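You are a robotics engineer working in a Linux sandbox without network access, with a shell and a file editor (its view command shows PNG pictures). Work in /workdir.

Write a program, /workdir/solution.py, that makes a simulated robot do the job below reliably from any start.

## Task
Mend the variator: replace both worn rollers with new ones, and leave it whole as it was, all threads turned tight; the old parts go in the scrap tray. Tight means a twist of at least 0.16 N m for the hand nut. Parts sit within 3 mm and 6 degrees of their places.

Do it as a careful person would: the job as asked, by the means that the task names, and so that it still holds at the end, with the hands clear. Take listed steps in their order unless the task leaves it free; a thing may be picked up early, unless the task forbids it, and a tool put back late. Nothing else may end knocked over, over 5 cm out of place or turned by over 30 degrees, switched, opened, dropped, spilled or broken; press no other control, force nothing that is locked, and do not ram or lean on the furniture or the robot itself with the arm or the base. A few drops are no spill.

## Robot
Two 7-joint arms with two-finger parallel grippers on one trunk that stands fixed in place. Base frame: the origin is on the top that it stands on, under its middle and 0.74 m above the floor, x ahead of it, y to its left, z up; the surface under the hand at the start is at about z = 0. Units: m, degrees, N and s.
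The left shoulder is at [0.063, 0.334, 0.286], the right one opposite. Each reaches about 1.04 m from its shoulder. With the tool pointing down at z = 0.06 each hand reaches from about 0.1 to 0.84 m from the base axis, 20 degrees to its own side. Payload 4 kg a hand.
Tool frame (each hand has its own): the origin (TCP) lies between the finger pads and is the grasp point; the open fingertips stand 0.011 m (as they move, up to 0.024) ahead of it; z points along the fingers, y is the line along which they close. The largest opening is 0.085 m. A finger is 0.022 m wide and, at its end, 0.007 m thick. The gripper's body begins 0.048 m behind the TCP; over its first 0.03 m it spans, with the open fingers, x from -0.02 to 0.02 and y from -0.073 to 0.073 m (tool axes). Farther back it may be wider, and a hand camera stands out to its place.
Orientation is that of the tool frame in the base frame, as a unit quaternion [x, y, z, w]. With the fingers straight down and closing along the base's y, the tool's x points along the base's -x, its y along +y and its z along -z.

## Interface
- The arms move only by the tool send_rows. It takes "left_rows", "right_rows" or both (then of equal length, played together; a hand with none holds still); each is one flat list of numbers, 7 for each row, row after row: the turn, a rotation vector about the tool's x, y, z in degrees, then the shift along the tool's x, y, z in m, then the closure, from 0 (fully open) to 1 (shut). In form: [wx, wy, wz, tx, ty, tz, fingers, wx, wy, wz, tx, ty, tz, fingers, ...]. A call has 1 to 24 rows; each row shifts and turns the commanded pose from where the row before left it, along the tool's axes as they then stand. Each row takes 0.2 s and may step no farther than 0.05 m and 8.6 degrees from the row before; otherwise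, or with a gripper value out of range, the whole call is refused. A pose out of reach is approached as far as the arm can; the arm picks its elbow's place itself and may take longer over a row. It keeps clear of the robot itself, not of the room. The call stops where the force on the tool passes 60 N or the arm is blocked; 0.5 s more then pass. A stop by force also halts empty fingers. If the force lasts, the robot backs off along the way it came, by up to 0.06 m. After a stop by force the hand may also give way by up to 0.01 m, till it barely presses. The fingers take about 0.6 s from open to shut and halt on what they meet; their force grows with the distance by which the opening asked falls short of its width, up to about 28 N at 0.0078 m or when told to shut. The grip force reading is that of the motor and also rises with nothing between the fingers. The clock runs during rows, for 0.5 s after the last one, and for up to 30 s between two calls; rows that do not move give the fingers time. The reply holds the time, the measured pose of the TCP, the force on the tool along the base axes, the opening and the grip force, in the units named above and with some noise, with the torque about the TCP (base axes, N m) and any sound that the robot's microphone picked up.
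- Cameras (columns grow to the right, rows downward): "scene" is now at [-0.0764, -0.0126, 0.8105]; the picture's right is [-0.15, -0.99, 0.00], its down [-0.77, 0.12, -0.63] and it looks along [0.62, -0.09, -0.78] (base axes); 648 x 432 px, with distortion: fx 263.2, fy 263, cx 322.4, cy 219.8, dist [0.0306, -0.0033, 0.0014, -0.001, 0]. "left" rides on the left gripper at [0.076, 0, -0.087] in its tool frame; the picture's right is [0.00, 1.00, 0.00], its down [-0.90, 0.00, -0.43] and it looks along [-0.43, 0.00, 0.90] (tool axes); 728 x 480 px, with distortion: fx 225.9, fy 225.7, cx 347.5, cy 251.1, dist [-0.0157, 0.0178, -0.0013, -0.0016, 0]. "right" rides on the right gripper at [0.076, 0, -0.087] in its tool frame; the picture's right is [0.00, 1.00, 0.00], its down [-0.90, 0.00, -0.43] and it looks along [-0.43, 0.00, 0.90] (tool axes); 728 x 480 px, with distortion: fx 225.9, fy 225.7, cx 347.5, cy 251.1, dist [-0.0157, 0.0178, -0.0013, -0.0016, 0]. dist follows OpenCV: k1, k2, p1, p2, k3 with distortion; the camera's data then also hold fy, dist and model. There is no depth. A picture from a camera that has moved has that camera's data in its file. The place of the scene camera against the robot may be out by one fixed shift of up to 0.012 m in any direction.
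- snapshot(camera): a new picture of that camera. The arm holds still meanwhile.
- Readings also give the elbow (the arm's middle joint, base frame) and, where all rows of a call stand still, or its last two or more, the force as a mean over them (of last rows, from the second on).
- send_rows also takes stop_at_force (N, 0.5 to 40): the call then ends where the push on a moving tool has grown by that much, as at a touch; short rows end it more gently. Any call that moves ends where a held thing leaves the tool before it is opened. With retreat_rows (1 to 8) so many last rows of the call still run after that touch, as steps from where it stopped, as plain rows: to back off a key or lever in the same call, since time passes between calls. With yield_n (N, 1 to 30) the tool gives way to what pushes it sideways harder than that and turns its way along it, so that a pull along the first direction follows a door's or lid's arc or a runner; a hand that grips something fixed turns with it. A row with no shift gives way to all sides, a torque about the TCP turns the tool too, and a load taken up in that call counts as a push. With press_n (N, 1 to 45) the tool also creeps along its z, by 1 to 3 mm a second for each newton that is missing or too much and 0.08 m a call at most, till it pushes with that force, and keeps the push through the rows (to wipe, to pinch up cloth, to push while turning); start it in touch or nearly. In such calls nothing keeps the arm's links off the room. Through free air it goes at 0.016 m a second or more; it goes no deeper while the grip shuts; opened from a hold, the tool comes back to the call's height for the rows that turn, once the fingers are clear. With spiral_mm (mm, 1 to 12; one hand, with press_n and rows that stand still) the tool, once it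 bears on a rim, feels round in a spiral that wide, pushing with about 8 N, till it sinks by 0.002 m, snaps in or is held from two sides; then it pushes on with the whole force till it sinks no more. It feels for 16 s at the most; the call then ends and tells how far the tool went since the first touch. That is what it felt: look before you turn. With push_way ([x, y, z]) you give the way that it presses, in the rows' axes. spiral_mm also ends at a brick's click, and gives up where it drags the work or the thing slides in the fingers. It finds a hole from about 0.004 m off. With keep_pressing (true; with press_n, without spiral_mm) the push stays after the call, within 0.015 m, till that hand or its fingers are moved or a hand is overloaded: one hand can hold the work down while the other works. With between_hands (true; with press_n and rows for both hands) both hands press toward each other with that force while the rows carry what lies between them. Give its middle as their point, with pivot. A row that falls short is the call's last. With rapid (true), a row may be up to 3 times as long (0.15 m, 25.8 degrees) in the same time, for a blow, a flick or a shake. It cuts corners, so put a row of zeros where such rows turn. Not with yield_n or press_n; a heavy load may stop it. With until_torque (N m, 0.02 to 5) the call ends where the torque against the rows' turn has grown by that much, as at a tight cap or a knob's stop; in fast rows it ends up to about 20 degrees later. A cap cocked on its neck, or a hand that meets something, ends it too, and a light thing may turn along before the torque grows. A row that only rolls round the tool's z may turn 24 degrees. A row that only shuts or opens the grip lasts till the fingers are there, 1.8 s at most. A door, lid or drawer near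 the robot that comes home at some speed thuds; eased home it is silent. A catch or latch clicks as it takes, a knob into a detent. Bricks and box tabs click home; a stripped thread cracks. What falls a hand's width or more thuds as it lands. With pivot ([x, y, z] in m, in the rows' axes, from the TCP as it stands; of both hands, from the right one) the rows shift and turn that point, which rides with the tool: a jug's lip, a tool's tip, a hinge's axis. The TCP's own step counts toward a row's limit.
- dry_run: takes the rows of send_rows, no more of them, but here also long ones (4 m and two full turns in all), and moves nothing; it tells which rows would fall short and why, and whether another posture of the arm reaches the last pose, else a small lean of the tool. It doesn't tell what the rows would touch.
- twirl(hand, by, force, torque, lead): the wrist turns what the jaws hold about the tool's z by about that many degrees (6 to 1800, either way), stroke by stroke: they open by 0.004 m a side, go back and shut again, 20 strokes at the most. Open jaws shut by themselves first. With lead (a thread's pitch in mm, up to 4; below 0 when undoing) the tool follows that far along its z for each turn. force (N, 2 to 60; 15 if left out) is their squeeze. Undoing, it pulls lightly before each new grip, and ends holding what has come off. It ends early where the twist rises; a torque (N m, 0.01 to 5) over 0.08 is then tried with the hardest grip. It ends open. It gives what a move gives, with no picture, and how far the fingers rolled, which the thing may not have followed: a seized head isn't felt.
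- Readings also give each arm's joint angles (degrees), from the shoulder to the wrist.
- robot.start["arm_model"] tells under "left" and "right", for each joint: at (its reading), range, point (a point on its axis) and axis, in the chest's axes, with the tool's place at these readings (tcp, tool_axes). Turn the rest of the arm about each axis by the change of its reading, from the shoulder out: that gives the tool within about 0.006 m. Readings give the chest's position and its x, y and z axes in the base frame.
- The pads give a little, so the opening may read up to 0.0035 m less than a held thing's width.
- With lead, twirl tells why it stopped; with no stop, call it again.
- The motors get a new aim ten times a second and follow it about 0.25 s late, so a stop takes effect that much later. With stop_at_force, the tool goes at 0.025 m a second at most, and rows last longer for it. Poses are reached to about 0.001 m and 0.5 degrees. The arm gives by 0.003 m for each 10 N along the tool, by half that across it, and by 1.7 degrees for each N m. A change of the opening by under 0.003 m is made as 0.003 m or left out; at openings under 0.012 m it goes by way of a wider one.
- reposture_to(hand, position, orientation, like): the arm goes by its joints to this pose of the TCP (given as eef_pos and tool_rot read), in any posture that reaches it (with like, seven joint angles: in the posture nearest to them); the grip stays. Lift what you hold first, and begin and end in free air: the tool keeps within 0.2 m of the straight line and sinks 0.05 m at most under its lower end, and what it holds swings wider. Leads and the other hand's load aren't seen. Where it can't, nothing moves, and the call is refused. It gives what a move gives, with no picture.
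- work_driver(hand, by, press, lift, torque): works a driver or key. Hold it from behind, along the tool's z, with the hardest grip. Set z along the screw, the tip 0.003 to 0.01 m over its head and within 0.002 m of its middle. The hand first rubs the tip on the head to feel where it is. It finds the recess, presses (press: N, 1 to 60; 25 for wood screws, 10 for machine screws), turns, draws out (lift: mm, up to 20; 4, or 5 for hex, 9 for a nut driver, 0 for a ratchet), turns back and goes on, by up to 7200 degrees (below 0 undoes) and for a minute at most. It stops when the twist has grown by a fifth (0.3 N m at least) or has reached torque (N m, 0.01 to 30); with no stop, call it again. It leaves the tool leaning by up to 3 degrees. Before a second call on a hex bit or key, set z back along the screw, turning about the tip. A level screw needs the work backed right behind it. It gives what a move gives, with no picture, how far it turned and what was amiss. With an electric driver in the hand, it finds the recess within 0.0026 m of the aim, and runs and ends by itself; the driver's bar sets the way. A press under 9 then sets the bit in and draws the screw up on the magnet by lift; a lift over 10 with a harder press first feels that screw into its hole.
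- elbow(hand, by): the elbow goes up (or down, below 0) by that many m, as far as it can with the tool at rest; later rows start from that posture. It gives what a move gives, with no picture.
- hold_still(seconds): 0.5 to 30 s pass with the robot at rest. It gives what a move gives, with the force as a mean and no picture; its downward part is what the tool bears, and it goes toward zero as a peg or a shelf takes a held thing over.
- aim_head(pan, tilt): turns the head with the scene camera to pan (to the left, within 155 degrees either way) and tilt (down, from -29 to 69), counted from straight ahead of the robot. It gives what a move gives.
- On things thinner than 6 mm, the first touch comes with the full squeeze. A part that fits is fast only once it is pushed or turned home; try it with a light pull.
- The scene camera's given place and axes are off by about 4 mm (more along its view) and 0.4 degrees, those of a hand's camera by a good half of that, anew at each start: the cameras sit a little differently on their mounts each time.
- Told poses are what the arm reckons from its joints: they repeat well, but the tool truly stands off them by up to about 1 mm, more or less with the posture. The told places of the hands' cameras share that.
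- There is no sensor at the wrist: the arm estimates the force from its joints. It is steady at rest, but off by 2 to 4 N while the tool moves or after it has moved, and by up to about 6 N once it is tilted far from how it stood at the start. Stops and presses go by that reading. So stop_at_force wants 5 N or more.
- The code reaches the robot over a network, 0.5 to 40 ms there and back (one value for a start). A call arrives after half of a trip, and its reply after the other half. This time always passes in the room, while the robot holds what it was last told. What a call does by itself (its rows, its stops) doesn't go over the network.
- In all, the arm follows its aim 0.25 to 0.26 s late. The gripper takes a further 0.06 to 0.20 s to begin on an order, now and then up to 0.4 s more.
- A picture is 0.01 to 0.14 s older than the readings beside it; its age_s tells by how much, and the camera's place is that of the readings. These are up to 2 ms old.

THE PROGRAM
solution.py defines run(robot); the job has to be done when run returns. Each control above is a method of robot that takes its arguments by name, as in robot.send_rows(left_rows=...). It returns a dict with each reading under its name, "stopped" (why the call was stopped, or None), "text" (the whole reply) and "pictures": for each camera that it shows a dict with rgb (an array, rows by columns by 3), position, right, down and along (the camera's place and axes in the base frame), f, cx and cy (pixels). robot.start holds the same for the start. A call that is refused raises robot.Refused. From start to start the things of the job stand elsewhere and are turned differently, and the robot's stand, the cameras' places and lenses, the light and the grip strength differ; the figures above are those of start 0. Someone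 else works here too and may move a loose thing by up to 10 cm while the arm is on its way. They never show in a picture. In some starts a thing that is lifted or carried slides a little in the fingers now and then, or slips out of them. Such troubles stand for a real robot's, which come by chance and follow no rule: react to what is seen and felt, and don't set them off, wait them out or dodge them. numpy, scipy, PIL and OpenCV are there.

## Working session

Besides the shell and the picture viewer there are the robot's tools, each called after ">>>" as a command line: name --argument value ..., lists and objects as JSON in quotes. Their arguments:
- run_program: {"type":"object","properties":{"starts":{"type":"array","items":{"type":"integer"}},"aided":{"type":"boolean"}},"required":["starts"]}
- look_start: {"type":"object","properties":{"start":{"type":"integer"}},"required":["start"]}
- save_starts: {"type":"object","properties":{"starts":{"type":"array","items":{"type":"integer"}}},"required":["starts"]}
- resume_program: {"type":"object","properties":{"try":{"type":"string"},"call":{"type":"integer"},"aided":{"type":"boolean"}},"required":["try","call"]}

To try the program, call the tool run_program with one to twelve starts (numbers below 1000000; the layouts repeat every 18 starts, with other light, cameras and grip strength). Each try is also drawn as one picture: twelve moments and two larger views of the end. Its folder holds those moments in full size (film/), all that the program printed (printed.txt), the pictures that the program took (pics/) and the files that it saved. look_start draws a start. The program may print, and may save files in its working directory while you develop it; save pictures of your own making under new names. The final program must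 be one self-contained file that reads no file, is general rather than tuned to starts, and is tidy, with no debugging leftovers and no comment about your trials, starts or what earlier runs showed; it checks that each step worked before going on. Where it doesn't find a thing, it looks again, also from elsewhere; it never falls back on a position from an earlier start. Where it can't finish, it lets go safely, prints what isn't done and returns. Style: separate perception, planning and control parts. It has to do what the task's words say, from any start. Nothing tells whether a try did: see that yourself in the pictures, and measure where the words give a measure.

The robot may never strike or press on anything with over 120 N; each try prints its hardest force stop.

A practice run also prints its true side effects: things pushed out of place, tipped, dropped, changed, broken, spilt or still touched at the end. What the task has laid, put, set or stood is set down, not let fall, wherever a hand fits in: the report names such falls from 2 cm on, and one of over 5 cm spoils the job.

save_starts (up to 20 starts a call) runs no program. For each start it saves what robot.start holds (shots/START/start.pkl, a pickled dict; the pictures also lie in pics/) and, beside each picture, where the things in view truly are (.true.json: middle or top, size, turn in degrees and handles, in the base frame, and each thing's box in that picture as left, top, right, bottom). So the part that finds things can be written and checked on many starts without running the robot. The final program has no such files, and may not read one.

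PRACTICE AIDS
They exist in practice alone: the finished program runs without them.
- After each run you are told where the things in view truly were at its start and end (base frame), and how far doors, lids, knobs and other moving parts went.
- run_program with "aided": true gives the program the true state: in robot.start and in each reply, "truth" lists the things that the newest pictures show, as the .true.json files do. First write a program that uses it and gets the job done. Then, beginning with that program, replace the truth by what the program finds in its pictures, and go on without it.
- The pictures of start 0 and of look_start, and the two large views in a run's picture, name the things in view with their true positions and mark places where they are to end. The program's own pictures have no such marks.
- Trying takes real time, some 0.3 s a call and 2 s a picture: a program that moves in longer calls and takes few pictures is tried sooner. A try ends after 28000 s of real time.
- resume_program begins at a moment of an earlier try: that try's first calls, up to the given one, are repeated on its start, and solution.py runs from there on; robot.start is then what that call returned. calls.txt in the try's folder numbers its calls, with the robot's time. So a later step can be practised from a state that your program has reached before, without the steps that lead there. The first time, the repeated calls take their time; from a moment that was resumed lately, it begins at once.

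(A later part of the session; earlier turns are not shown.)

```bash
cd /workdir; cat src/d_plan.py
```

```text
# ======================================================================================
# Planning
# ======================================================================================

HOVER = 0.045               # a grip is looked at from this much above
ROLLER_OPENING = 0.032
RELAY = 100                 # cost of a grip after which the part has to be set down and taken anew
LEANS = (0, 7, -7, 14, -14, 27, -27, 38, -38)
TIPPING_LEAN = -27          # taken so, a part can be tipped over by leaning the other way
FINGER_HALF = 0.011
EASY, PASSING, STRAINED = (20, 150), (20, 175), (9, 168)    # the wrist's least bend and most roll


class Bench:
    """What is known of where things are."""

    def __init__(self, board, centre):
        self.board, self.centre = board, centre
        self.stack = [PULLEY, PLATE, COVER, WASHER, NUT]    # what sits on the spindle, bottom first
        self.nut_base = NUT.seat                            # how high the nut is on its thread
        self.pulley = centre                                # the pulley's middle; it has some play
        self.posts = None                                   # bearing of one of its guide posts
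        self.channels = []                                  # (bearing, kind of roller or None)
        self.strays = []                                    # (kind, pose) of rollers elsewhere in the pulley
        self.loose = []                                     # (part, pose) of what lies about
        self.tray = None
        self.misses = []                                    # tool poses at which a grip has failed
        self.grid = Grid(board.pose.p, BOARD.half.max() + 0.2, 0.002)
        cells = self.grid.points(0)
        out = board.toward_leaflet(cells)
        self.far = (out > 0.005) | (board.beyond(cells) > 0.15)
        lip_and_leaflet = np.where(out > -0.022, np.clip(3 * out, 0.022, 0.28), 0.0)
        self.bare = np.maximum(np.where(board.beyond(cells) < 0, BOARD_Z, 0.0), lip_and_leaflet).astype(np.float32)

    def seated(self, part):
        """The pose that a part has on the spindle."""
        return upright(at(self.centre, self.nut_base if part is NUT else part.seat))

    def rollers_in_place(self):
        return [(part, channel_pose(self.pulley, angle)) for angle, part in self.channels if part is not None]

    def known(self, part):
        """Poses of the loose parts of a kind, but for those that are scrapped."""
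        return [pose for other, pose in self.loose if other is part and not (part is WORN_ROLLER and self.in_tray(pose.p))]

    def forget(self, part, near):
        self.loose = [(other, pose) for other, pose in self.loose
                      if other is not part or (part in ROLLERS and apart(pose.p, near) > 0.017)]

    def note(self, part, pose):
        self.forget(part, pose.p)
        self.loose.append((part, pose))

    def in_tray(self, point):
        return self.tray is not None and TRAY.beyond(self.tray.inverse()(point)) < 0

    def scrap(self):
        return [pose for part, pose in self.loose if part is WORN_ROLLER and self.in_tray(pose.p)]

    def move_tray(self, tray, scrap, hidden):
        """Note the tray's pose and the scrap in it. Where some of that may be hidden, the known scrap goes along."""
        if hidden and len(scrap) < len(self.scrap()):
            scrap = [Pose(pose.p + tray.p - self.tray.p, pose.R) for pose in self.scrap()]
        self.loose = [(part, pose) for part, pose in self.loose if not self.in_tray(pose.p)]
        self.loose += [(WORN_ROLLER, pose) for pose in scrap]
        self.tray = tray

    def misses_like(self, tool, degrees):
        """How many grips have failed at about this place and yaw."""
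        return sum(apart(tool.p, miss.p) < 0.015 and abs(wrap(tool.yaw - miss.yaw, 180)) < degrees for miss in self.misses)

    def ground(self, part):
        """A height map of what a loose part can lie on; out of sight where it is not to be sought."""
        ground = self.relief(part, 0.0)
        ground.heights[self.far] = 1.0
        if part in ROLLERS:
            ground.add_disc(self.centre, COVER.radius, 1.0)
        if part is WORN_ROLLER and self.tray is not None:
            ground.add_box(self.tray, TRAY.half, 1.0)
        return ground

    def relief(self, without=None, margin=0.003):
        """A height map, widened by a margin, of everything but the loose things of this kind or with this pose."""
        relief = Relief(self.grid, self.bare.copy(), margin)
        relief.add_box(upright(at(self.centre, 0), self.board.pose.spin), [STAND_HALF] * 2, STAND_TOP)
        for part in self.stack:
            if part is PULLEY:
                self.add_pulley(relief)
            else:
                relief.add_part(part, self.seated(part))
        if self.tray is not None:
            relief.add_box(self.tray, TRAY.half, self.tray.p[2] + TRAY_FLOOR)
            relief.add_box(self.tray, TRAY.half, self.tray.p[2] + TRAY.height, wall=0.003)
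        for part, pose in self.strays:
            relief.add_disc(pose.p, part.radius, POST_Z)
        for part, pose in self.loose:
            if pose is not without and part is not without:
                relief.add_part(part, pose)
        return relief

    def pulley_relief(self):
        """A fine height map of the open pulley alone, filled up to the top of its walls."""
        grid = Grid(self.pulley, 0.08, 0.0005)
        relief = Relief(grid, np.zeros((grid.count, grid.count), np.float32), 0.0003)
        relief.add_disc(self.pulley, COVER.radius, WALL_Z)
        self.add_pulley(relief)
        return relief

    def add_pulley(self, relief):
        relief.add_disc(self.centre, 0.009, SPINDLE_TOP)
        relief.add_disc(self.pulley, COVER.radius, ROLLER_Z - NEW_ROLLER.radius if self.channels else WALL_Z)
        relief.add_disc(self.pulley, COVER.radius, PULLEY.seat + PULLEY.rim, wall=0.005)
        relief.add_disc(self.pulley, 0.026, WALL_Z)
        relief.add_disc(self.pulley, 0.013, PULLEY.seat + PULLEY.height)
        for angle, _ in self.channels:
            relief.add_box(upright(at(self.pulley, 0) + 0.046 * heading(angle), angle), [0.022, WALL_SIDE + 0.001], WALL_Z)
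        for angle in () if self.posts is None else self.posts + np.arange(0, 360, 120):
            relief.add_box(upright(at(self.pulley, 0) + POST_CIRCLE * heading(angle), angle), [0.007, 0.002], POST_Z)
        for (part, pose), step in itertools.product(self.rollers_in_place(), np.radians(np.arange(15, 91, 15))):
            half = [part.width / 2 + 0.0005, part.radius * math.sin(step)]
            relief.add_box(upright(pose.p, bearing(pose.axis)), half, ROLLER_Z + part.radius * math.cos(step - 0.15))


class Relief:
    """A height map."""

    def __init__(self, grid, heights, margin):
        self.grid, self.heights, self.margin = grid, heights, margin

    def add(self, z, outline, wall):
        """Raise the map to z inside an outline, or only along it if the thickness of a wall is given."""
        layer = np.zeros_like(self.heights)
        cv2.fillPoly(layer, [outline(self.margin)] + ([outline(-wall - self.margin)] if wall else []), float(z))
        np.maximum(self.heights, layer, out=self.heights)

    def add_disc(self, middle, radius, z, wall=None):
        def outline(grow):
            return self.grid.index(at(middle, 0) + revolve((radius + grow, 0), count=40))

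        self.add(z, outline, wall)

    def add_box(self, pose, half, z, wall=None):
        def outline(grow):
            x, y = np.array(half) + grow
            return self.grid.index(pose([(x, y, 0), (-x, y, 0), (-x, -y, 0), (x, -y, 0)]))

        self.add(z, outline, wall)

    def add_part(self, part, pose):
        top = pose(part.outline)[:, 2].max()
        if part in ROLLERS:
            self.add_disc(pose.p, 0.0135, top)
        else:
            self.add_disc(pose((0, 0, part.middle)), part.radius, top + (0.012 if part is PLATE else 0.0))
            self.add_disc(pose.p, part.width / 2, pose.p[2] + part.height)

    def under(self, points):
        index = self.grid.index(points).clip(0, self.grid.count - 1)
        return self.heights[index[..., 1], index[..., 0]]

    def clearance(self, points):
        return float((points[:, 2] - self.under(points)).min())


@functools.lru_cache(32)
def hand_points(gap):
    """Points all over the hand and the wrist, in the tool frame."""
    points = []
    for block in hand_blocks(gap) + ARM_BLOCKS:
        near, far = np.array(block)
        spacing = 0.013 if block in ARM_BLOCKS else 0.003 if near[4] == tip_reach(gap) else 0.006
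        for share in np.linspace(0, 1, 2 + int(abs(near[4] - far[4]) / spacing)):
            x0, x1, y0, y1, z = near + share * (far - near)
            x, y = np.meshgrid(np.linspace(x0, x1, 2 + int(abs(x1 - x0) / spacing)),
                               np.linspace(y0, y1, 2 + int(abs(y1 - y0) / spacing)))
            keep = np.ones(x.shape, bool)
            keep[1:-1, 1:-1] = share == 0
            points.append(np.c_[x[keep], y[keep], np.full(keep.sum(), z)])
    return np.vstack(points)


def body_points(part):
    """Points on the underside and rim of a part, in its own frame."""
    if part in ROLLERS:
        return part.outline
    return np.vstack([part.outline] + [revolve((r, 0), count=60) for r in np.arange(part.radius, 0, -0.008)])


class Reach:
    """Which tool poses the arm takes with its elbow up and its joints well within their range."""

    def __init__(self, model, chest):
        joints = np.array(model['point']) + chest
        self.shoulder = at(joints[0], joints[1][2])
        self.upper = np.linalg.norm(joints[3] - joints[1])
        self.fore = np.linalg.norm(joints[5] - joints[3])
        self.hand = np.linalg.norm(np.array(model['tcp']) + chest - joints[5])

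    def middle_yaw(self, point):
        """The yaw at which the last joint is in the middle of its range."""
        return bearing(point - self.shoulder) - 180

    def tool(self, p, yaw, lean=0.0):
        middle = self.middle_yaw(p)
        return Tool(p, middle + wrap(yaw - middle), lean)

    def allows(self, tool, limits=EASY):
        (least_bend, most_roll), axes = limits, tool.pose.R
        wrist = tool.p - self.hand * axes[:, 2] - self.shoulder
        span = np.linalg.norm(wrist)
        if not 0.265 < span < self.upper + self.fore - 0.018:
            return False
        slope = math.asin(wrist[2] / span) - math.acos((self.fore ** 2 + span ** 2 - self.upper ** 2) / (2 * self.fore * span))
        forearm = math.cos(slope) * heading(bearing(wrist)) + math.sin(slope) * UP
        if not least_bend < math.degrees(math.acos(np.clip(forearm @ axes[:, 2], -1, 1))) < 108:
            return False
        hinge = np.cross(forearm, axes[:, 2])
        hinge /= np.linalg.norm(hinge)
        roll = math.degrees(math.acos(np.clip(-hinge @ axes[:, 1], -1, 1)))
        return hinge @ heading(bearing(wrist) + 90) > 0.35 and roll < most_roll

    def gate(self, tool):
        """An upright pose close by that is easy to reach."""
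        wrist = tool.p - self.hand * tool.pose.axis - self.shoulder
        span = np.clip(math.hypot(*wrist[:2]), 0.33, 0.60)
        return Tool(at(self.shoulder + span * heading(bearing(tool.p - self.shoulder)), tool.p[2]), tool.yaw)


def plan_route(reach, relief, body, start, goal):
    """Way points from start to goal: up, across clear of everything, and down."""
    for stops in ([start, goal], [start, reach.gate(start), reach.gate(goal), goal]):
        samples = [a.toward(b, share) for a, b in zip(stops, stops[1:])
                   for share in np.linspace(0, 1, 3 + int(apart(a.p, b.p) / 0.012 + abs(a.yaw - b.yaw) / 12))]
        cruise = max(tool.p[2] + 0.012 - relief.clearance(tool.pose(body)) for tool in samples)
        if all(reach.allows(tool.at_height(max(tool.p[2], cruise)), PASSING) for tool in samples[1:-1]):
            break
    return [tool.at_height(max(tool.p[2], cruise)) for tool in stops] + [goal]


@dataclass
class Grip:
    tool: Tool
    opening: float
    cost: float


def usable(reach, relief, body, tool, least, limits=EASY):
    return (reach.allows(tool, limits) and reach.allows(tool.raised(HOVER), limits)
            and relief.clearance(tool.pose(body)) >= least)


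def flat_grips(part, pose, yaw):
    """Ways to take a round part that lies about flat: (cost, yaw, lean, width, place of the fingertips)."""
    axis = pose.axis if pose.tilt > 5 else UP
    ways = [(0 if pose.tilt <= 5 and not lean else RELAY + abs(lean), yaw + change, lean)
            for change in range(-180, 180, 15) for lean in LEANS]
    if pose.tilt > 5:
        ways += [(0, bearing(axis), pose.tilt), (0, bearing(axis) + 180, -pose.tilt)]
    for (cost, way, lean), shift in itertools.product(ways, (0, 0.007, -0.007)):
        sideways, _, ahead = tool_axes(way, lean).T
        slant = FINGER_HALF * np.linalg.norm(np.cross(axis, ahead)) - shift * (axis @ sideways)
        height = max(part.grip - tip_reach(part.width), 0.001) + slant
        if height < part.height - 0.0025:
            yield cost + 30 * (shift != 0), way, lean, part.width, pose.p + height * axis + shift * sideways


def rolling_grips(part, pose, yaw):
    """Likewise for a roller, or for the nut on its side.

    A roller that lies is best taken by its faces. What has to be tipped over is taken by its
    sides, with the hand leaning. In a tight place a roller is taken askew, by its top only, or
    with the fingers' edges.
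    """
    across = NUT.width if part is NUT else 2 * part.radius
    stands, first = pose.tilt < 45, bearing(pose.axis) if pose.tilt > 10 else yaw
    to_tip = part is NUT or (part is NEW_ROLLER and pose.tilt < 15)
    for way, lean in itertools.product(first + np.arange(0, 360, 15), LEANS):
        sideways, closing, ahead = tool_axes(way, lean).T
        facing = min(1.0, abs(pose.axis @ closing))
        width = part.width * facing + across * math.sqrt(1 - facing ** 2)
        if facing < 0.15:
            cost = RELAY * (1 + (lean != TIPPING_LEAN)) if to_tip else RELAY + abs(lean)
            width, depths = across, (0.003, -0.005) if stands else (0.005,)
        elif part is NUT:
            continue
        elif facing > 0.98:
            cost, width, depths = abs(lean), part.width, (0.002, -0.003)
        else:
            cost, depths = 3 * RELAY + abs(lean), (0.004,)
        shifts = (0, 0.006, -0.006) + (() if stands or cost >= 3 * RELAY else (0.012, -0.012))
        for depth, shift in itertools.product(depths, shifts):
            extra = 40 * (depth < 0) + 30 * (shift != 0) + RELAY * (abs(shift) > 0.01)
            yield cost + extra, way, lean, width, pose((0, 0, part.middle)) + depth * ahead + shift * sideways


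def plan_grip(bench, reach, part, pose, yaw):
    """The best grip on a loose part, with about this yaw if it can be and unlike those that failed; or None."""
    rolls = part in ROLLERS or (part is NUT and pose.tilt > 45)
    ways = []
    for cost, way, lean, width, tips in (rolling_grips if rolls else flat_grips)(part, pose, yaw):
        tool = reach.tool(tips - tip_reach(width) * tool_axes(way, lean)[:, 2], way, lean)
        ways.append((cost + 1.5 * RELAY * bench.misses_like(tool, 25) + abs(tool.yaw - yaw) / 20, tool, width))
    ways.sort(key=lambda way: way[0])
    for margin, play, limits in ((0.003, 0.014, EASY), (0.001, 0.008, EASY), (0.001, 0.008, STRAINED)):
        relief = bench.relief(pose, margin)
        for cost, tool, width in ways:
            if usable(reach, relief, hand_points(round(width + play, 3)), tool, 0.0005 if rolls else -0.002, limits):
                return Grip(tool, width + play, cost)
    return None


def plan_groping(bench, reach, pose, yaw):
    """The deepest grip on a roller astray in the pulley, or None. Leaning fingers get a corner into a narrow place."""
    relief, body, grips = bench.pulley_relief(), hand_points(ROLLER_OPENING), []
    for way, lean, shift in itertools.product(range(0, 360, 10), LEANS + (45, -45), np.linspace(-0.009, 0.009, 7)):
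        sideways, closing, ahead = tool_axes(way, lean).T
        tool = reach.tool(at(pose.p, WALL_Z) + shift * sideways - tip_reach(ROLLER_OPENING) * ahead, way, lean)
        above = 0.001 - relief.clearance(tool.pose(body))
        cost = (10000 * above + 2000 * abs(shift) + 15 * (1 - abs(pose.axis @ closing)) + abs(lean) / 4
                + 25 * bench.misses_like(tool, 8) + abs(tool.yaw - yaw) / 40)
        if above < 0.014:
            grips.append(Grip(tool.raised(above), ROLLER_OPENING, cost))
    grips.sort(key=lambda grip: grip.cost)
    return next((grip for grip in grips if usable(reach, relief, body, grip.tool, 0, STRAINED)), None)


def by_faces(in_hand):
    return abs(in_hand.axis[1]) > 0.9


def tipped(in_hand):
    """By how many degrees the tool has to lean for a held part's axis to be vertical."""
    return wrap(math.degrees(math.atan2(in_hand.axis[0], -in_hand.axis[2])), 180)


def held_well(part, in_hand):
    """Whether a part can go into the variator as it is held."""
    if part in ROLLERS:
        return by_faces(in_hand) and abs(in_hand.p[0]) < 0.009
    return abs(tipped(in_hand)) < {NUT: 4, WASHER: 12}.get(part, 30)


def resting_lean(part, in_hand, lean):
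    """The lean that lays a held roller on its side, or another part flat; the present one if there is none."""
    if by_faces(in_hand):
        return 0.0
    wanted = wrap(tipped(in_hand) + 90 * (part in ROLLERS), 180)
    return min(wanted, 50.0) if -42 < wanted < 72 else lean


def free_places(bench, relief, radius, cost, overhang=0.0):
    """Places on the board, cheapest first, with nothing but bare board within a radius."""
    taken = relief.heights > BOARD_Z + 1e-4
    rails = bench.grid.index(bench.board.rails)
    taken[rails[:, 1], rails[:, 0]] = True
    room = cv2.distanceTransform((~taken).astype(np.uint8), cv2.DIST_L2, 5) * bench.grid.cell
    places = bench.grid.points(BOARD_Z)[::3, ::3][room[::3, ::3] > radius]
    places = places[bench.board.beyond(places) < overhang - radius]
    return places[np.argsort(cost(places))]


def plan_parking(bench, reach, part, in_hand, yaw):
    """Where to set a round part down, so that those still to come find room too; or None."""
    def cost(places):
        from_variator = np.linalg.norm(places[:, :2] - bench.centre, axis=1)
        return np.abs(from_variator - 0.175) + 0.35 * np.linalg.norm(places[:, :2] - reach.shoulder[:2], axis=1)

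    def berth(other):
        return other.radius + (room / 4 if other in (COVER, PLATE) else room)

    @functools.cache
    def tool_at(other, place):
        tools = (reach.tool(at(place, BOARD_Z + other.grip), yaw + change) for change in (0, -45, 45, -90, 90))
        return next((tool for tool in tools if usable(reach, relief, bodies[other], tool.raised(0.003), 0)), None)

    def arrange(options):
        (first, places), *rest = options
        for place in places:
            left = [(other, p[np.linalg.norm(p - place, axis=1) > berth(first) + berth(other)]) for other, p in rest]
            if all(len(p) for _, p in left) and tool_at(first, tuple(place)) is not None:
                others = arrange(left) if left else {}
                if others is not None:
                    return {first: tool_at(first, tuple(place)), **others}
        return None

    to_come = [other for other in (COVER, PLATE, NUT, WASHER) if other is part or other in bench.stack]
    bodies = {other: hand_points(other.width + 0.014) for other in to_come}
    for room, overhang, parts in ((0.024, 0, to_come), (0.016, 0.3, to_come), (0.008, 0.4, to_come), (0.004, 0.5, [part])):
        relief = bench.relief()
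        for other, pose in bench.loose:
            if other in ROLLERS:
                relief.add_disc(pose.p, 0.015 + room, pose.p[2] + other.radius)
        tool_at.cache_clear()
        options = [(other, free_places(bench, relief, berth(other), cost, overhang * other.radius)) for other in parts]
        plan = arrange([(other, places[[any(reach.allows(reach.tool(at(p, BOARD_Z + other.grip), yaw + a)) for a in (0, -90))
                                        for p in places]]) for other, places in options])
        if plan is not None:
            return resting_tool(reach, part, in_hand, at(plan[part].p, BOARD_Z), plan[part].yaw, tipped(in_hand))
    return None


def resting_tool(reach, part, in_hand, place, yaw, lean):
    """The tool pose at which a held part just rests on a place."""
    tool = reach.tool(place, yaw, lean)
    held = tool.pose * in_hand
    lowest = held(body_points(part))[:, 2].min()
    return Tool(place + place - at(held((0, 0, part.middle)), lowest), tool.yaw, lean)


def plan_relay(bench, reach, part, in_hand, now):
    """Where and how to set a part down so that it can be taken better; or None."""
    relief, body = bench.relief(), hand_points(part.width + 0.018)
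    lean = resting_lean(part, in_hand, now.lean)
    for room in (0.03, 0.014):
        places = free_places(bench, relief, part.radius + room, lambda p: np.linalg.norm(p[:, :2] - now.p[:2], axis=1))
        for place in places[:2400:13]:
            if apart(place, bench.centre) < 0.14:
                continue
            for change in sorted(range(-180, 180, 30), key=abs):
                tool = resting_tool(reach, part, in_hand, place, now.yaw + change, lean)
                if usable(reach, relief, body, tool.raised(0.003), 0):
                    rest = come_to_rest(part, tool.pose * in_hand, BOARD_Z)
                    after = reach.tool(rest.p + 0.024 * UP, bearing(rest.axis) + 90 if rest.tilt > 45 else now.yaw)
                    if any(usable(reach, relief, body, reach.tool(after.p, after.yaw + a), 0) for a in (0, 180)):
                        return tool
    return None


def come_to_rest(part, pose, level):
    """The pose that a part settles in when it is let go on a level."""
    middle = pose((0, 0, part.middle))
    if pose.tilt > 45:
        return lying(at(middle, level + part.radius) - part.middle * heading(bearing(pose.axis)), bearing(pose.axis))
    return upright(at(middle, level + (part.width / 2 if part in ROLLERS else 0.0)), pose.spin)


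def plan_scrapping(bench, reach, part, in_hand):
    """Where to set a roller down in the tray, or None."""
    relief, body = bench.relief(margin=0.005), hand_points(ROLLER_OPENING)
    floor = bench.tray.p[2] + TRAY_FLOOR
    spots = [bench.tray((x, y, 0)) for x in (-0.024, -0.012, 0, 0.012, 0.024) for y in (-0.018, 0, 0.018)]
    spots.sort(key=lambda spot: apart(spot, bench.tray.p) if bench.scrap() else -apart(spot, reach.shoulder))
    outward = reach.middle_yaw(bench.tray.p)
    yaws = sorted((bench.tray.spin + a for a in range(0, 360, 15)), key=lambda a: abs(wrap(a - outward)) + 2 * abs(wrap(a - bench.tray.spin, 90)))
    for above in (0.001, 0.008, 0.016):
        for lean in (0, 15, 25, 35, 45):
            for yaw, spot in itertools.product(yaws[:5], spots):
                tool = resting_tool(reach, part, in_hand, at(spot, floor), yaw, lean)
                load = np.vstack([body, in_hand(part.outline)])
                if usable(reach, relief, load, tool.raised(above), 0):
                    return tool.raised(above - 0.001)
    return None


def plan_view(reach, point, height, yaw):
    """A tool pose that puts the camera straight over a point, or else has it look there at a slant."""
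    for lean, change in itertools.product((0, 15, 30), sorted(range(-180, 180, 20), key=abs)):
        sight = tool_axes(yaw + change, lean) @ [CAMERA_AHEAD, 0, height - CAMERA_ABOVE]
        tool = reach.tool(at(point, 0) - sight, yaw + change, lean)
        if reach.allows(tool):
            return tool
    return reach.gate(reach.tool(at(point, height - CAMERA_ABOVE), reach.middle_yaw(at(point, 0))))
```

```bash
cd /workdir; cat src/e_arm.py; sed -n 1,250p src/f_job.py
```

```text
# ======================================================================================
# Control
# ======================================================================================

ROWS_PER_CALL = 24
TOUCH = 6.0                 # N that end a careful move
WRIST_GIVE = 1.7            # degrees for each N m


class Mishap(Failure):
    """A move went amiss in a way that is worth another try."""


def closure(gap):
    return float(np.clip(1 - gap / FULL_GAP, 0, 1))


class Arm:
    """One arm: turns poses into rows, and keeps track of its commanded pose and of what it holds."""

    def __init__(self, robot, side):
        self.robot, self.side = robot, side
        self.reach = Reach(robot.start['arm_model'][side], np.array(robot.start['chest position']))
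        self.part = self.in_hand = None
        self.read(robot.start)
        self.lost_at = self.pose.p      # where a part last slipped out
        self.restart()
        self.closure = closure(self.gap)

    def read(self, reply):
        self.pose = Pose(np.array(reply[self.side + '_eef_pos'], float), Rot.from_quat(reply[self.side + '_tool_rot']).as_matrix())
        self.gap = reply[self.side + '_finger_gap']
        self.twist = reply[self.side + '_torque'][2]
        self.roll_joint = reply[self.side + '_joint angles'][6]
        return reply

    def measured(self):
        """The measured pose as a Tool."""
        yaw = bearing(self.pose.R[:, 1]) - 90
        lean = math.degrees(math.atan2(-self.pose.axis @ heading(yaw), -self.pose.axis[2]))
        about = self.reach.middle_yaw(self.pose.p) + self.roll_joint
        return Tool(self.pose.p, about + wrap(yaw - about), lean)

    def felt_twist(self):
        """The twist against a turn to the right: the mean of its reading and of what the wrist's lag tells."""
        return (self.twist + (self.measured().yaw - self.aim.yaw) / WRIST_GIVE) / 2

    def restart(self):
        """After a stop, the robot's commanded pose is the measured one."""
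        self.command, self.aim = self.pose, self.measured()

    @property
    def held(self):
        """The pose of the part in the fingers."""
        return self.pose * self.in_hand

    def send(self, rows, **options):
        """Play rows; tell whether they all ran."""
        for first in range(0, len(rows), ROWS_PER_CALL):
            batch = np.array(rows[first:first + ROWS_PER_CALL], float)
            reply = self.read(self.robot.send_rows(**{self.side + '_rows': batch.ravel().tolist()}, **options))
            for row in batch:
                self.command = self.command * Pose(row[3:6], Rot.from_rotvec(row[:3], degrees=True).as_matrix())
            stopped = reply['stopped'] or 'out of reach' in reply['text']
            if stopped:
                self.restart()
            if self.part is not None and self.gap < self.part.width - 0.004:
                part, self.part, self.lost_at = self.part, None, self.pose.p
                raise Mishap(f'the {part.name} slipped out of the fingers')
            if stopped:
                return False
        return True

    def row(self, before, after):
        step = before.inverse() * after
        return [*Rot.from_matrix(step.R).as_rotvec(degrees=True), *step.p, self.closure]

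    def follow(self, stops, step=0.04, **options):
        """Go through tool poses on straight lines; tell whether the last was reached."""
        rows, before, start = [], self.command, self.aim
        for stop in stops:
            count = max(np.linalg.norm(stop.p - before.p) / step, (abs(stop.yaw - start.yaw) + abs(stop.lean - start.lean)) / 7.5)
            if count < 0.05 and stop is not stops[-1]:
                continue
            count = max(1, math.ceil(count))
            offset = start.pose.inverse() * before
            slant = Rot.from_matrix(offset.R).as_rotvec()
            for k in range(1, count + 1):
                left = 1 - k / count
                after = start.toward(stop, k / count).pose * Pose(left * offset.p, Rot.from_rotvec(left * slant).as_matrix())
                rows.append(self.row(before, after))
                before = after
            start = stop
        arrived = self.send(rows, **options)
        if arrived:
            self.aim = stops[-1]
        return arrived

    def move(self, stops, step=0.04):
        """Go through free air; then take half of what the hand stands off its aim into account."""
        if not self.follow(stops, step):
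            raise Mishap('the arm was stopped on its way')
        error = self.command.inverse() * self.pose
        self.command = self.command * Pose(error.p / 2, Rot.from_rotvec(Rot.from_matrix(error.R).as_rotvec() / 2).as_matrix())

    def feel(self, goal, force=TOUCH, step=0.005):
        """Go slowly toward a pose until something is touched or holds the hand back; tell whether it was."""
        way = (goal.p - self.aim.p) / max(np.linalg.norm(goal.p - self.aim.p), 1e-6)
        return not self.follow([goal], step, stop_at_force=force) or (goal.p - self.pose.p) @ way > 0.002

    def set_fingers(self, gap):
        self.closure = closure(gap)
        self.send([[0] * 6 + [self.closure]])

    def take(self, part, pose, widest=0.0):
        """Shut the fingers on a part; tell whether they found it, as wide as usual or up to `widest`."""
        self.set_fingers(0)
        if not part.width - 0.0028 < self.gap < max(widest, part.width + 0.0028):
            return False
        self.hold(part, pose)
        return True

    def hold(self, part, pose):
        """Note a part as held; the fingers centre it and set its axis along or square to their closing line."""
        in_hand = self.pose.inverse() * pose
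        axis = in_hand.axis * ([0, 1, 0] if part in ROLLERS and self.gap < part.width + 0.0015 else [1, 0, 1])
        normal = np.cross(in_hand.axis, axis)
        size = max(np.linalg.norm(normal), 1e-12)
        squaring = Rot.from_rotvec(normal / size * math.atan2(size, in_hand.axis @ axis)).as_matrix()
        self.part, self.in_hand = part, Pose(in_hand.p * [1, 0, 1], squaring @ in_hand.R)

    def release(self, gap):
        self.part = None
        self.set_fingers(gap)

    def roll(self, degrees, gap, lead=0.0, per_row=14.0, **options):
        """Set the fingers, then turn about the upright tool's axis, rising by `lead` for each turn to the left."""
        rows = [[0] * 6 + [closure(gap)]] if closure(gap) != self.closure else []
        self.closure = closure(gap)
        count = max(1, math.ceil(abs(degrees) / per_row))
        rise = lead * degrees / 360
        rows += [[0, 0, -degrees / count, 0, 0, -rise / count, self.closure]] * count
        goal = Tool(self.aim.p + rise * UP, self.aim.yaw + degrees, self.aim.lean)
        arrived = self.send(rows, **options)
        if arrived:
            self.aim = goal
        return arrived

    def reposture(self, tool):
        """Go to a pose by the joints, ending with the elbow up."""
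        middle = self.reach.middle_yaw(tool.p)
        like = [middle + 180, 26, 0, 89, 0, 65, tool.yaw - middle]
        reply = self.read(self.robot.reposture_to(hand=self.side, position=tool.p.tolist(), like=like,
                                                  orientation=Rot.from_matrix(tool.pose.R).as_quat().tolist()))
        self.restart()
        if not reply['stopped'] and np.linalg.norm(self.pose.p - tool.p) < 0.003:
            self.command, self.aim = tool.pose, tool


# ======================================================================================
# The job
# ======================================================================================

WORK_YAW = -90.0            # the large parts come off and go on with the camera to the left
STROKE = 320.0              # the wrist's turn for one grip on the nut
NUT_OPENING = 0.047
TIGHT = 0.22                # N m that have to be felt; the task asks for 0.16
OVER_SPINDLE = 0.205        # height from which the hand looks at what sits on the spindle
WORN_COUNT = 2


class Repair:
    """The steps of the job. Each looks before it acts, checks what it did, and tries again if need be."""

    def __init__(self, robot):
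        self.robot = robot
        self.arm = Arm(robot, 'right')
        self.reach = self.arm.reach
        self.mount, self.gain = np.zeros(6), np.ones(3)
        self.bench = None

    def steps(self):
        return [('find the variator', self.survey),
                ('undo the hand nut', lambda: self.take_off(NUT)),
                ('take the washer off', lambda: self.take_off(WASHER)),
                ('take the dust cover off', lambda: self.take_off(COVER)),
                ('take the ramp plate off', lambda: self.take_off(PLATE)),
                ('put the worn rollers in the scrap tray', self.scrap_worn_rollers),
                ('fit the new rollers', self.fit_new_rollers),
                ('put the ramp plate on', lambda: self.put_on(PLATE)),
                ('put the dust cover on', lambda: self.put_on(COVER)),
                ('put the washer on', lambda: self.put_on(WASHER)),
                ('screw the hand nut tight', lambda: self.put_on(NUT)),
                ('check the whole', self.inspect)]

    # ---- looking and moving --------------------------------------------------------------

    def look(self):
        """A view from the hand. A held part is measured in it, since it may have slid, and then left out."""
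        arm = self.arm
        view = View(self.robot.snapshot(camera='right')['pictures']['right'], arm.gap, arm.pose, self.mount, self.gain)
        if arm.part is not None:
            pose = fit_held(view, arm.part, arm.held)
            log('hold', arm.part.name, arm.in_hand, '->', pose and arm.pose.inverse() * pose)  # DEV
            if pose is not None:
                arm.in_hand = arm.pose.inverse() * pose
            view.hide(arm.held(arm.part.outline), 3)
        return view

    def body(self, gap=0.0):
        """Points on the hand, open by at least this gap, and on what it holds."""
        arm = self.arm
        hand = hand_points(round(max(gap, arm.gap), 3))
        return hand if arm.part is None else np.vstack([hand, arm.in_hand(body_points(arm.part))])

    def go(self, goal, gap=0.0):
        """Bring the tool to a pose, clear of everything; an empty hand sets its opening on the way."""
        arm = self.arm
        route = plan_route(self.reach, self.bench.relief(), self.body(gap), arm.aim, goal)
        if gap and arm.part is None:
            arm.closure = closure(gap)
        arm.move(route, 0.04 if arm.part is None else 0.03)

    def look_over(self, point, height, yaw=None):
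        tool = plan_view(self.reach, point, height, self.arm.aim.yaw if yaw is None else yaw)
        self.go(tool.raised(max(0.0, 0.012 - self.bench.relief().clearance(tool.pose(self.body())))))
        return self.look()

    def rise(self, by):
        self.arm.move([self.arm.aim.raised(by)], 0.015)

    def recover(self, mishap):
        """Get clear after a mishap, and leave empty fingers open."""
        print(f'Trying again: {mishap}.')
        if self.arm.part is None:
            self.arm.set_fingers(max(self.arm.gap + 0.008, ROLLER_OPENING))
        self.arm.follow([self.arm.aim.raised(0.02)], 0.01)

    def persist(self, action, tries=6):
        """Repeat an action until it tells that nothing is left to do."""
        trouble = 'it did not succeed'
        for _ in range(tries):
            try:
                if action():
                    return
            except Mishap as mishap:
                trouble = str(mishap)
                self.recover(mishap)
        raise Failure(trouble)

    # ---- finding things --------------------------------------------------------------------

    def first_sight(self):
        """Roughly where the variator is: from the first pictures, else by turning the head."""
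        start = self.robot.start
        middle = self.reach.shoulder + [0.45, 0.15, 0]
        centre = find_variator([View(picture) for picture in start['pictures'].values()], middle, 0.5)
        for pan, tilt in ((-15, 50), (-40, 50), (15, 50), (-15, 65), (-15, 35)):
            if centre is None:
                self.robot.aim_head(pan=pan, tilt=tilt)
                centre = find_variator([View(self.robot.snapshot(camera='scene')['pictures']['scene'])], middle, 0.5)
        return middle[:2] if centre is None else centre

    def survey(self):
        """Find the variator, the board, the tray and the new rollers, and calibrate the hand camera."""
        arm, centre = self.arm, self.first_sight()
        left = Arm(self.robot, 'left')
        if left.pose.p[1] < 0.14:
            left.follow([Tool(np.array([0.48, 0.15, 0.42]), left.aim.yaw)])
        arm.reposture(Tool(at(centre, 0.33), WORK_YAW))
        first = self.stroke_yaws(centre)[0]
        for shift in ((0, 0), (-0.06, 0.05), (0.05, -0.04), (-0.1, -0.05)):
            if shift != (0, 0):
                arm.move([arm.aim.at_height(0.33), Tool(at(centre + shift, 0.33), WORK_YAW)])
            views = [self.look()]
            self.gain = colour_gain(views[0], centre)
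            views[0].adjust(self.mount, self.gain)
            seen = find_variator(views, centre, 0.35)
            if seen is None:
                continue
            centre = seen
            for offset, z, yaw in (((0.03, -0.05), 0.28, -170), ((-0.04, 0.0), 0.23, -250), ((0, 0), 0.21, first)):
                arm.move([Tool(at(centre + offset, z), yaw)])
                views.append(self.look())
            found = calibrate_camera(views, centre)
            log('calibration', found)  # DEV
            if found is None:
                continue
            mount, centre = found
            for view in views:
                view.adjust(mount, self.gain)
            board = find_board(views, centre)
            if board is not None:
                self.mount, self.bench = mount, Bench(board, centre)
                self.bench.tray = find_tray(views[0], board, board.pose.p, BOARD.half.max())
                for view in views[1::-1]:
                    self.note_sightings(view, NEW_ROLLER, board.pose.p, 0.5)
                log('board', board.pose, board.leaflet, len(board.rails), 'tray', self.bench.tray, [p for _, p in self.bench.loose])  # DEV
                return
            for view in views:
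                view.adjust(self.mount, self.gain)
        raise Failure('the variator and its board were not found')

    def viewpoints(self, near):
        """Views from above: of a place, then of the whole board from both sides, then of one piece after another."""
        yield self.look_over(near, 0.30)
        board = self.bench.board.pose
        halves = sorted((board((x, 0, 0)) for x in (-0.17, 0.14)), key=lambda p: apart(p, near))
        for yaw, point in zip((WORK_YAW, WORK_YAW, WORK_YAW - 180, WORK_YAW - 180), halves + halves[::-1]):
            yield self.look_over(point - 0.08 * heading(yaw), 0.36, yaw)
        for x, y in ((-0.2, 0.08), (-0.16, -0.13), (0.0, -0.19), (0.16, -0.13), (0.2, 0.08), (0.0, 0.08)):
            yield self.look_over(board((x, y, 0)), 0.25)

    def see_variator(self, view):
        """Update the spindle's place from a view; tell whether it was seen."""
        bench = self.bench
        for part in (COVER, PULLEY) if COVER in bench.stack else (PULLEY, COVER):
            pose = find_seated(view, part, bench.centre, 0.12)
            if pose is not None:
                bench.centre = pose.p[:2] if NUT in bench.stack else find_spindle(view, pose.p)
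                bench.pulley = pose.p[:2]
                log('variator', pose, bench.centre)  # DEV
                return True
        return False

    def view_variator(self):
        """A view of the variator from above, with the spindle's place brought up to date."""
        for height in (0.29, 0.36, 0.30, 0.40):
            for _ in range(2):
                view = self.look_over(self.bench.centre, height)
                if not self.see_variator(view):
                    break
                if apart(view.camera.p, self.bench.centre) < 0.025:
                    return view
        raise Failure('the variator is no longer seen')

    def over_spindle(self, yaw, gap):
        """Hover over the spindle, wherever it now is. Gives the view from there."""
        for _ in range(3):
            self.go(Tool(at(self.bench.centre, OVER_SPINDLE), yaw), gap)
            view = self.look()
            if not self.see_variator(view):
                self.view_variator()
            elif apart(self.arm.pose.p, self.bench.centre) < 0.004:
                return view
        raise Mishap('the variator was not where it had been')

    def view_seated(self, part, yaw):
        """A view that shows a part in its place on the spindle, from a second side if need be; or None."""
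        for side in (yaw, yaw + math.copysign(100, self.reach.middle_yaw(self.arm.pose.p) - yaw)):
            view = self.over_spindle(side, min(part.width + 0.014, NUT_OPENING))
            if sits_at(view, part, self.bench.seated(part)):
                return view
        return None

    def note_sightings(self, view, part, near, half):
        """Note the loose parts of a kind within a square, and give their poses; scrapped rollers do not count."""
        bench = self.bench
        if part in ROLLERS:
            for roller, pose in bench.rollers_in_place():
                view.hide(pose(roller.outline), 3)
        poses = find_loose(view, part, bench.ground(part).under, near, half)
        for pose in poses:
            bench.note(part, pose)
        return poses

    def search(self, part):
        """Look for loose parts of a kind, from one place after another."""
        for view in self.viewpoints(self.arm.lost_at):
            poses = self.note_sightings(view, part, view.camera.p, 0.3)
            log('search', part.name, poses)  # DEV
            if poses:
                return poses
        raise Failure(f'no {part.name} was found')

    # ---- picking up and setting down -------------------------------------------------------

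    def choose(self, part):
        """The loose part to take next, and a grip on it or None."""
        arm, bench = self.arm, self.bench
        poses = bench.known(part) or self.search(part)
        yaw = arm.aim.yaw if part in ROLLERS else WORK_YAW
        plans = [(pose, plan_grip(bench, self.reach, part, pose, yaw)) for pose in poses]
        return min(plans, key=lambda p: (p[1].cost // RELAY if p[1] else math.inf, apart(p[0].p, arm.pose.p)))

    def pick_up(self, part):
        """Pick a loose part up, after looking again from just above it."""
        arm, bench = self.arm, self.bench
        before = None
        for looks in range(10):
            pose, grip = self.choose(part)
            log('pick', part.name, pose, grip)  # DEV
            if grip is None:
                view = self.look_over(pose.p, pose.p[2] + 0.16 + 0.02 * looks, arm.aim.yaw + 70 * looks)
            elif looks and (self.is_above(grip) or (looks > 2 and apart(pose.p, before.p) < 0.003)):
                self.grasp(part, pose, grip)
                return
            else:
                self.go(grip.tool.raised(HOVER), grip.opening)
                view = self.look()
            bench.forget(part, pose.p)
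            for seen in self.note_sightings(view, part, pose.p, 0.13):
                if part in (COVER, PLATE):
                    seen.R = seen.R @ turn('z', pose.spin - seen.spin)
            before = pose
        raise Failure(f'no way was found to pick the {part.name} up')
```

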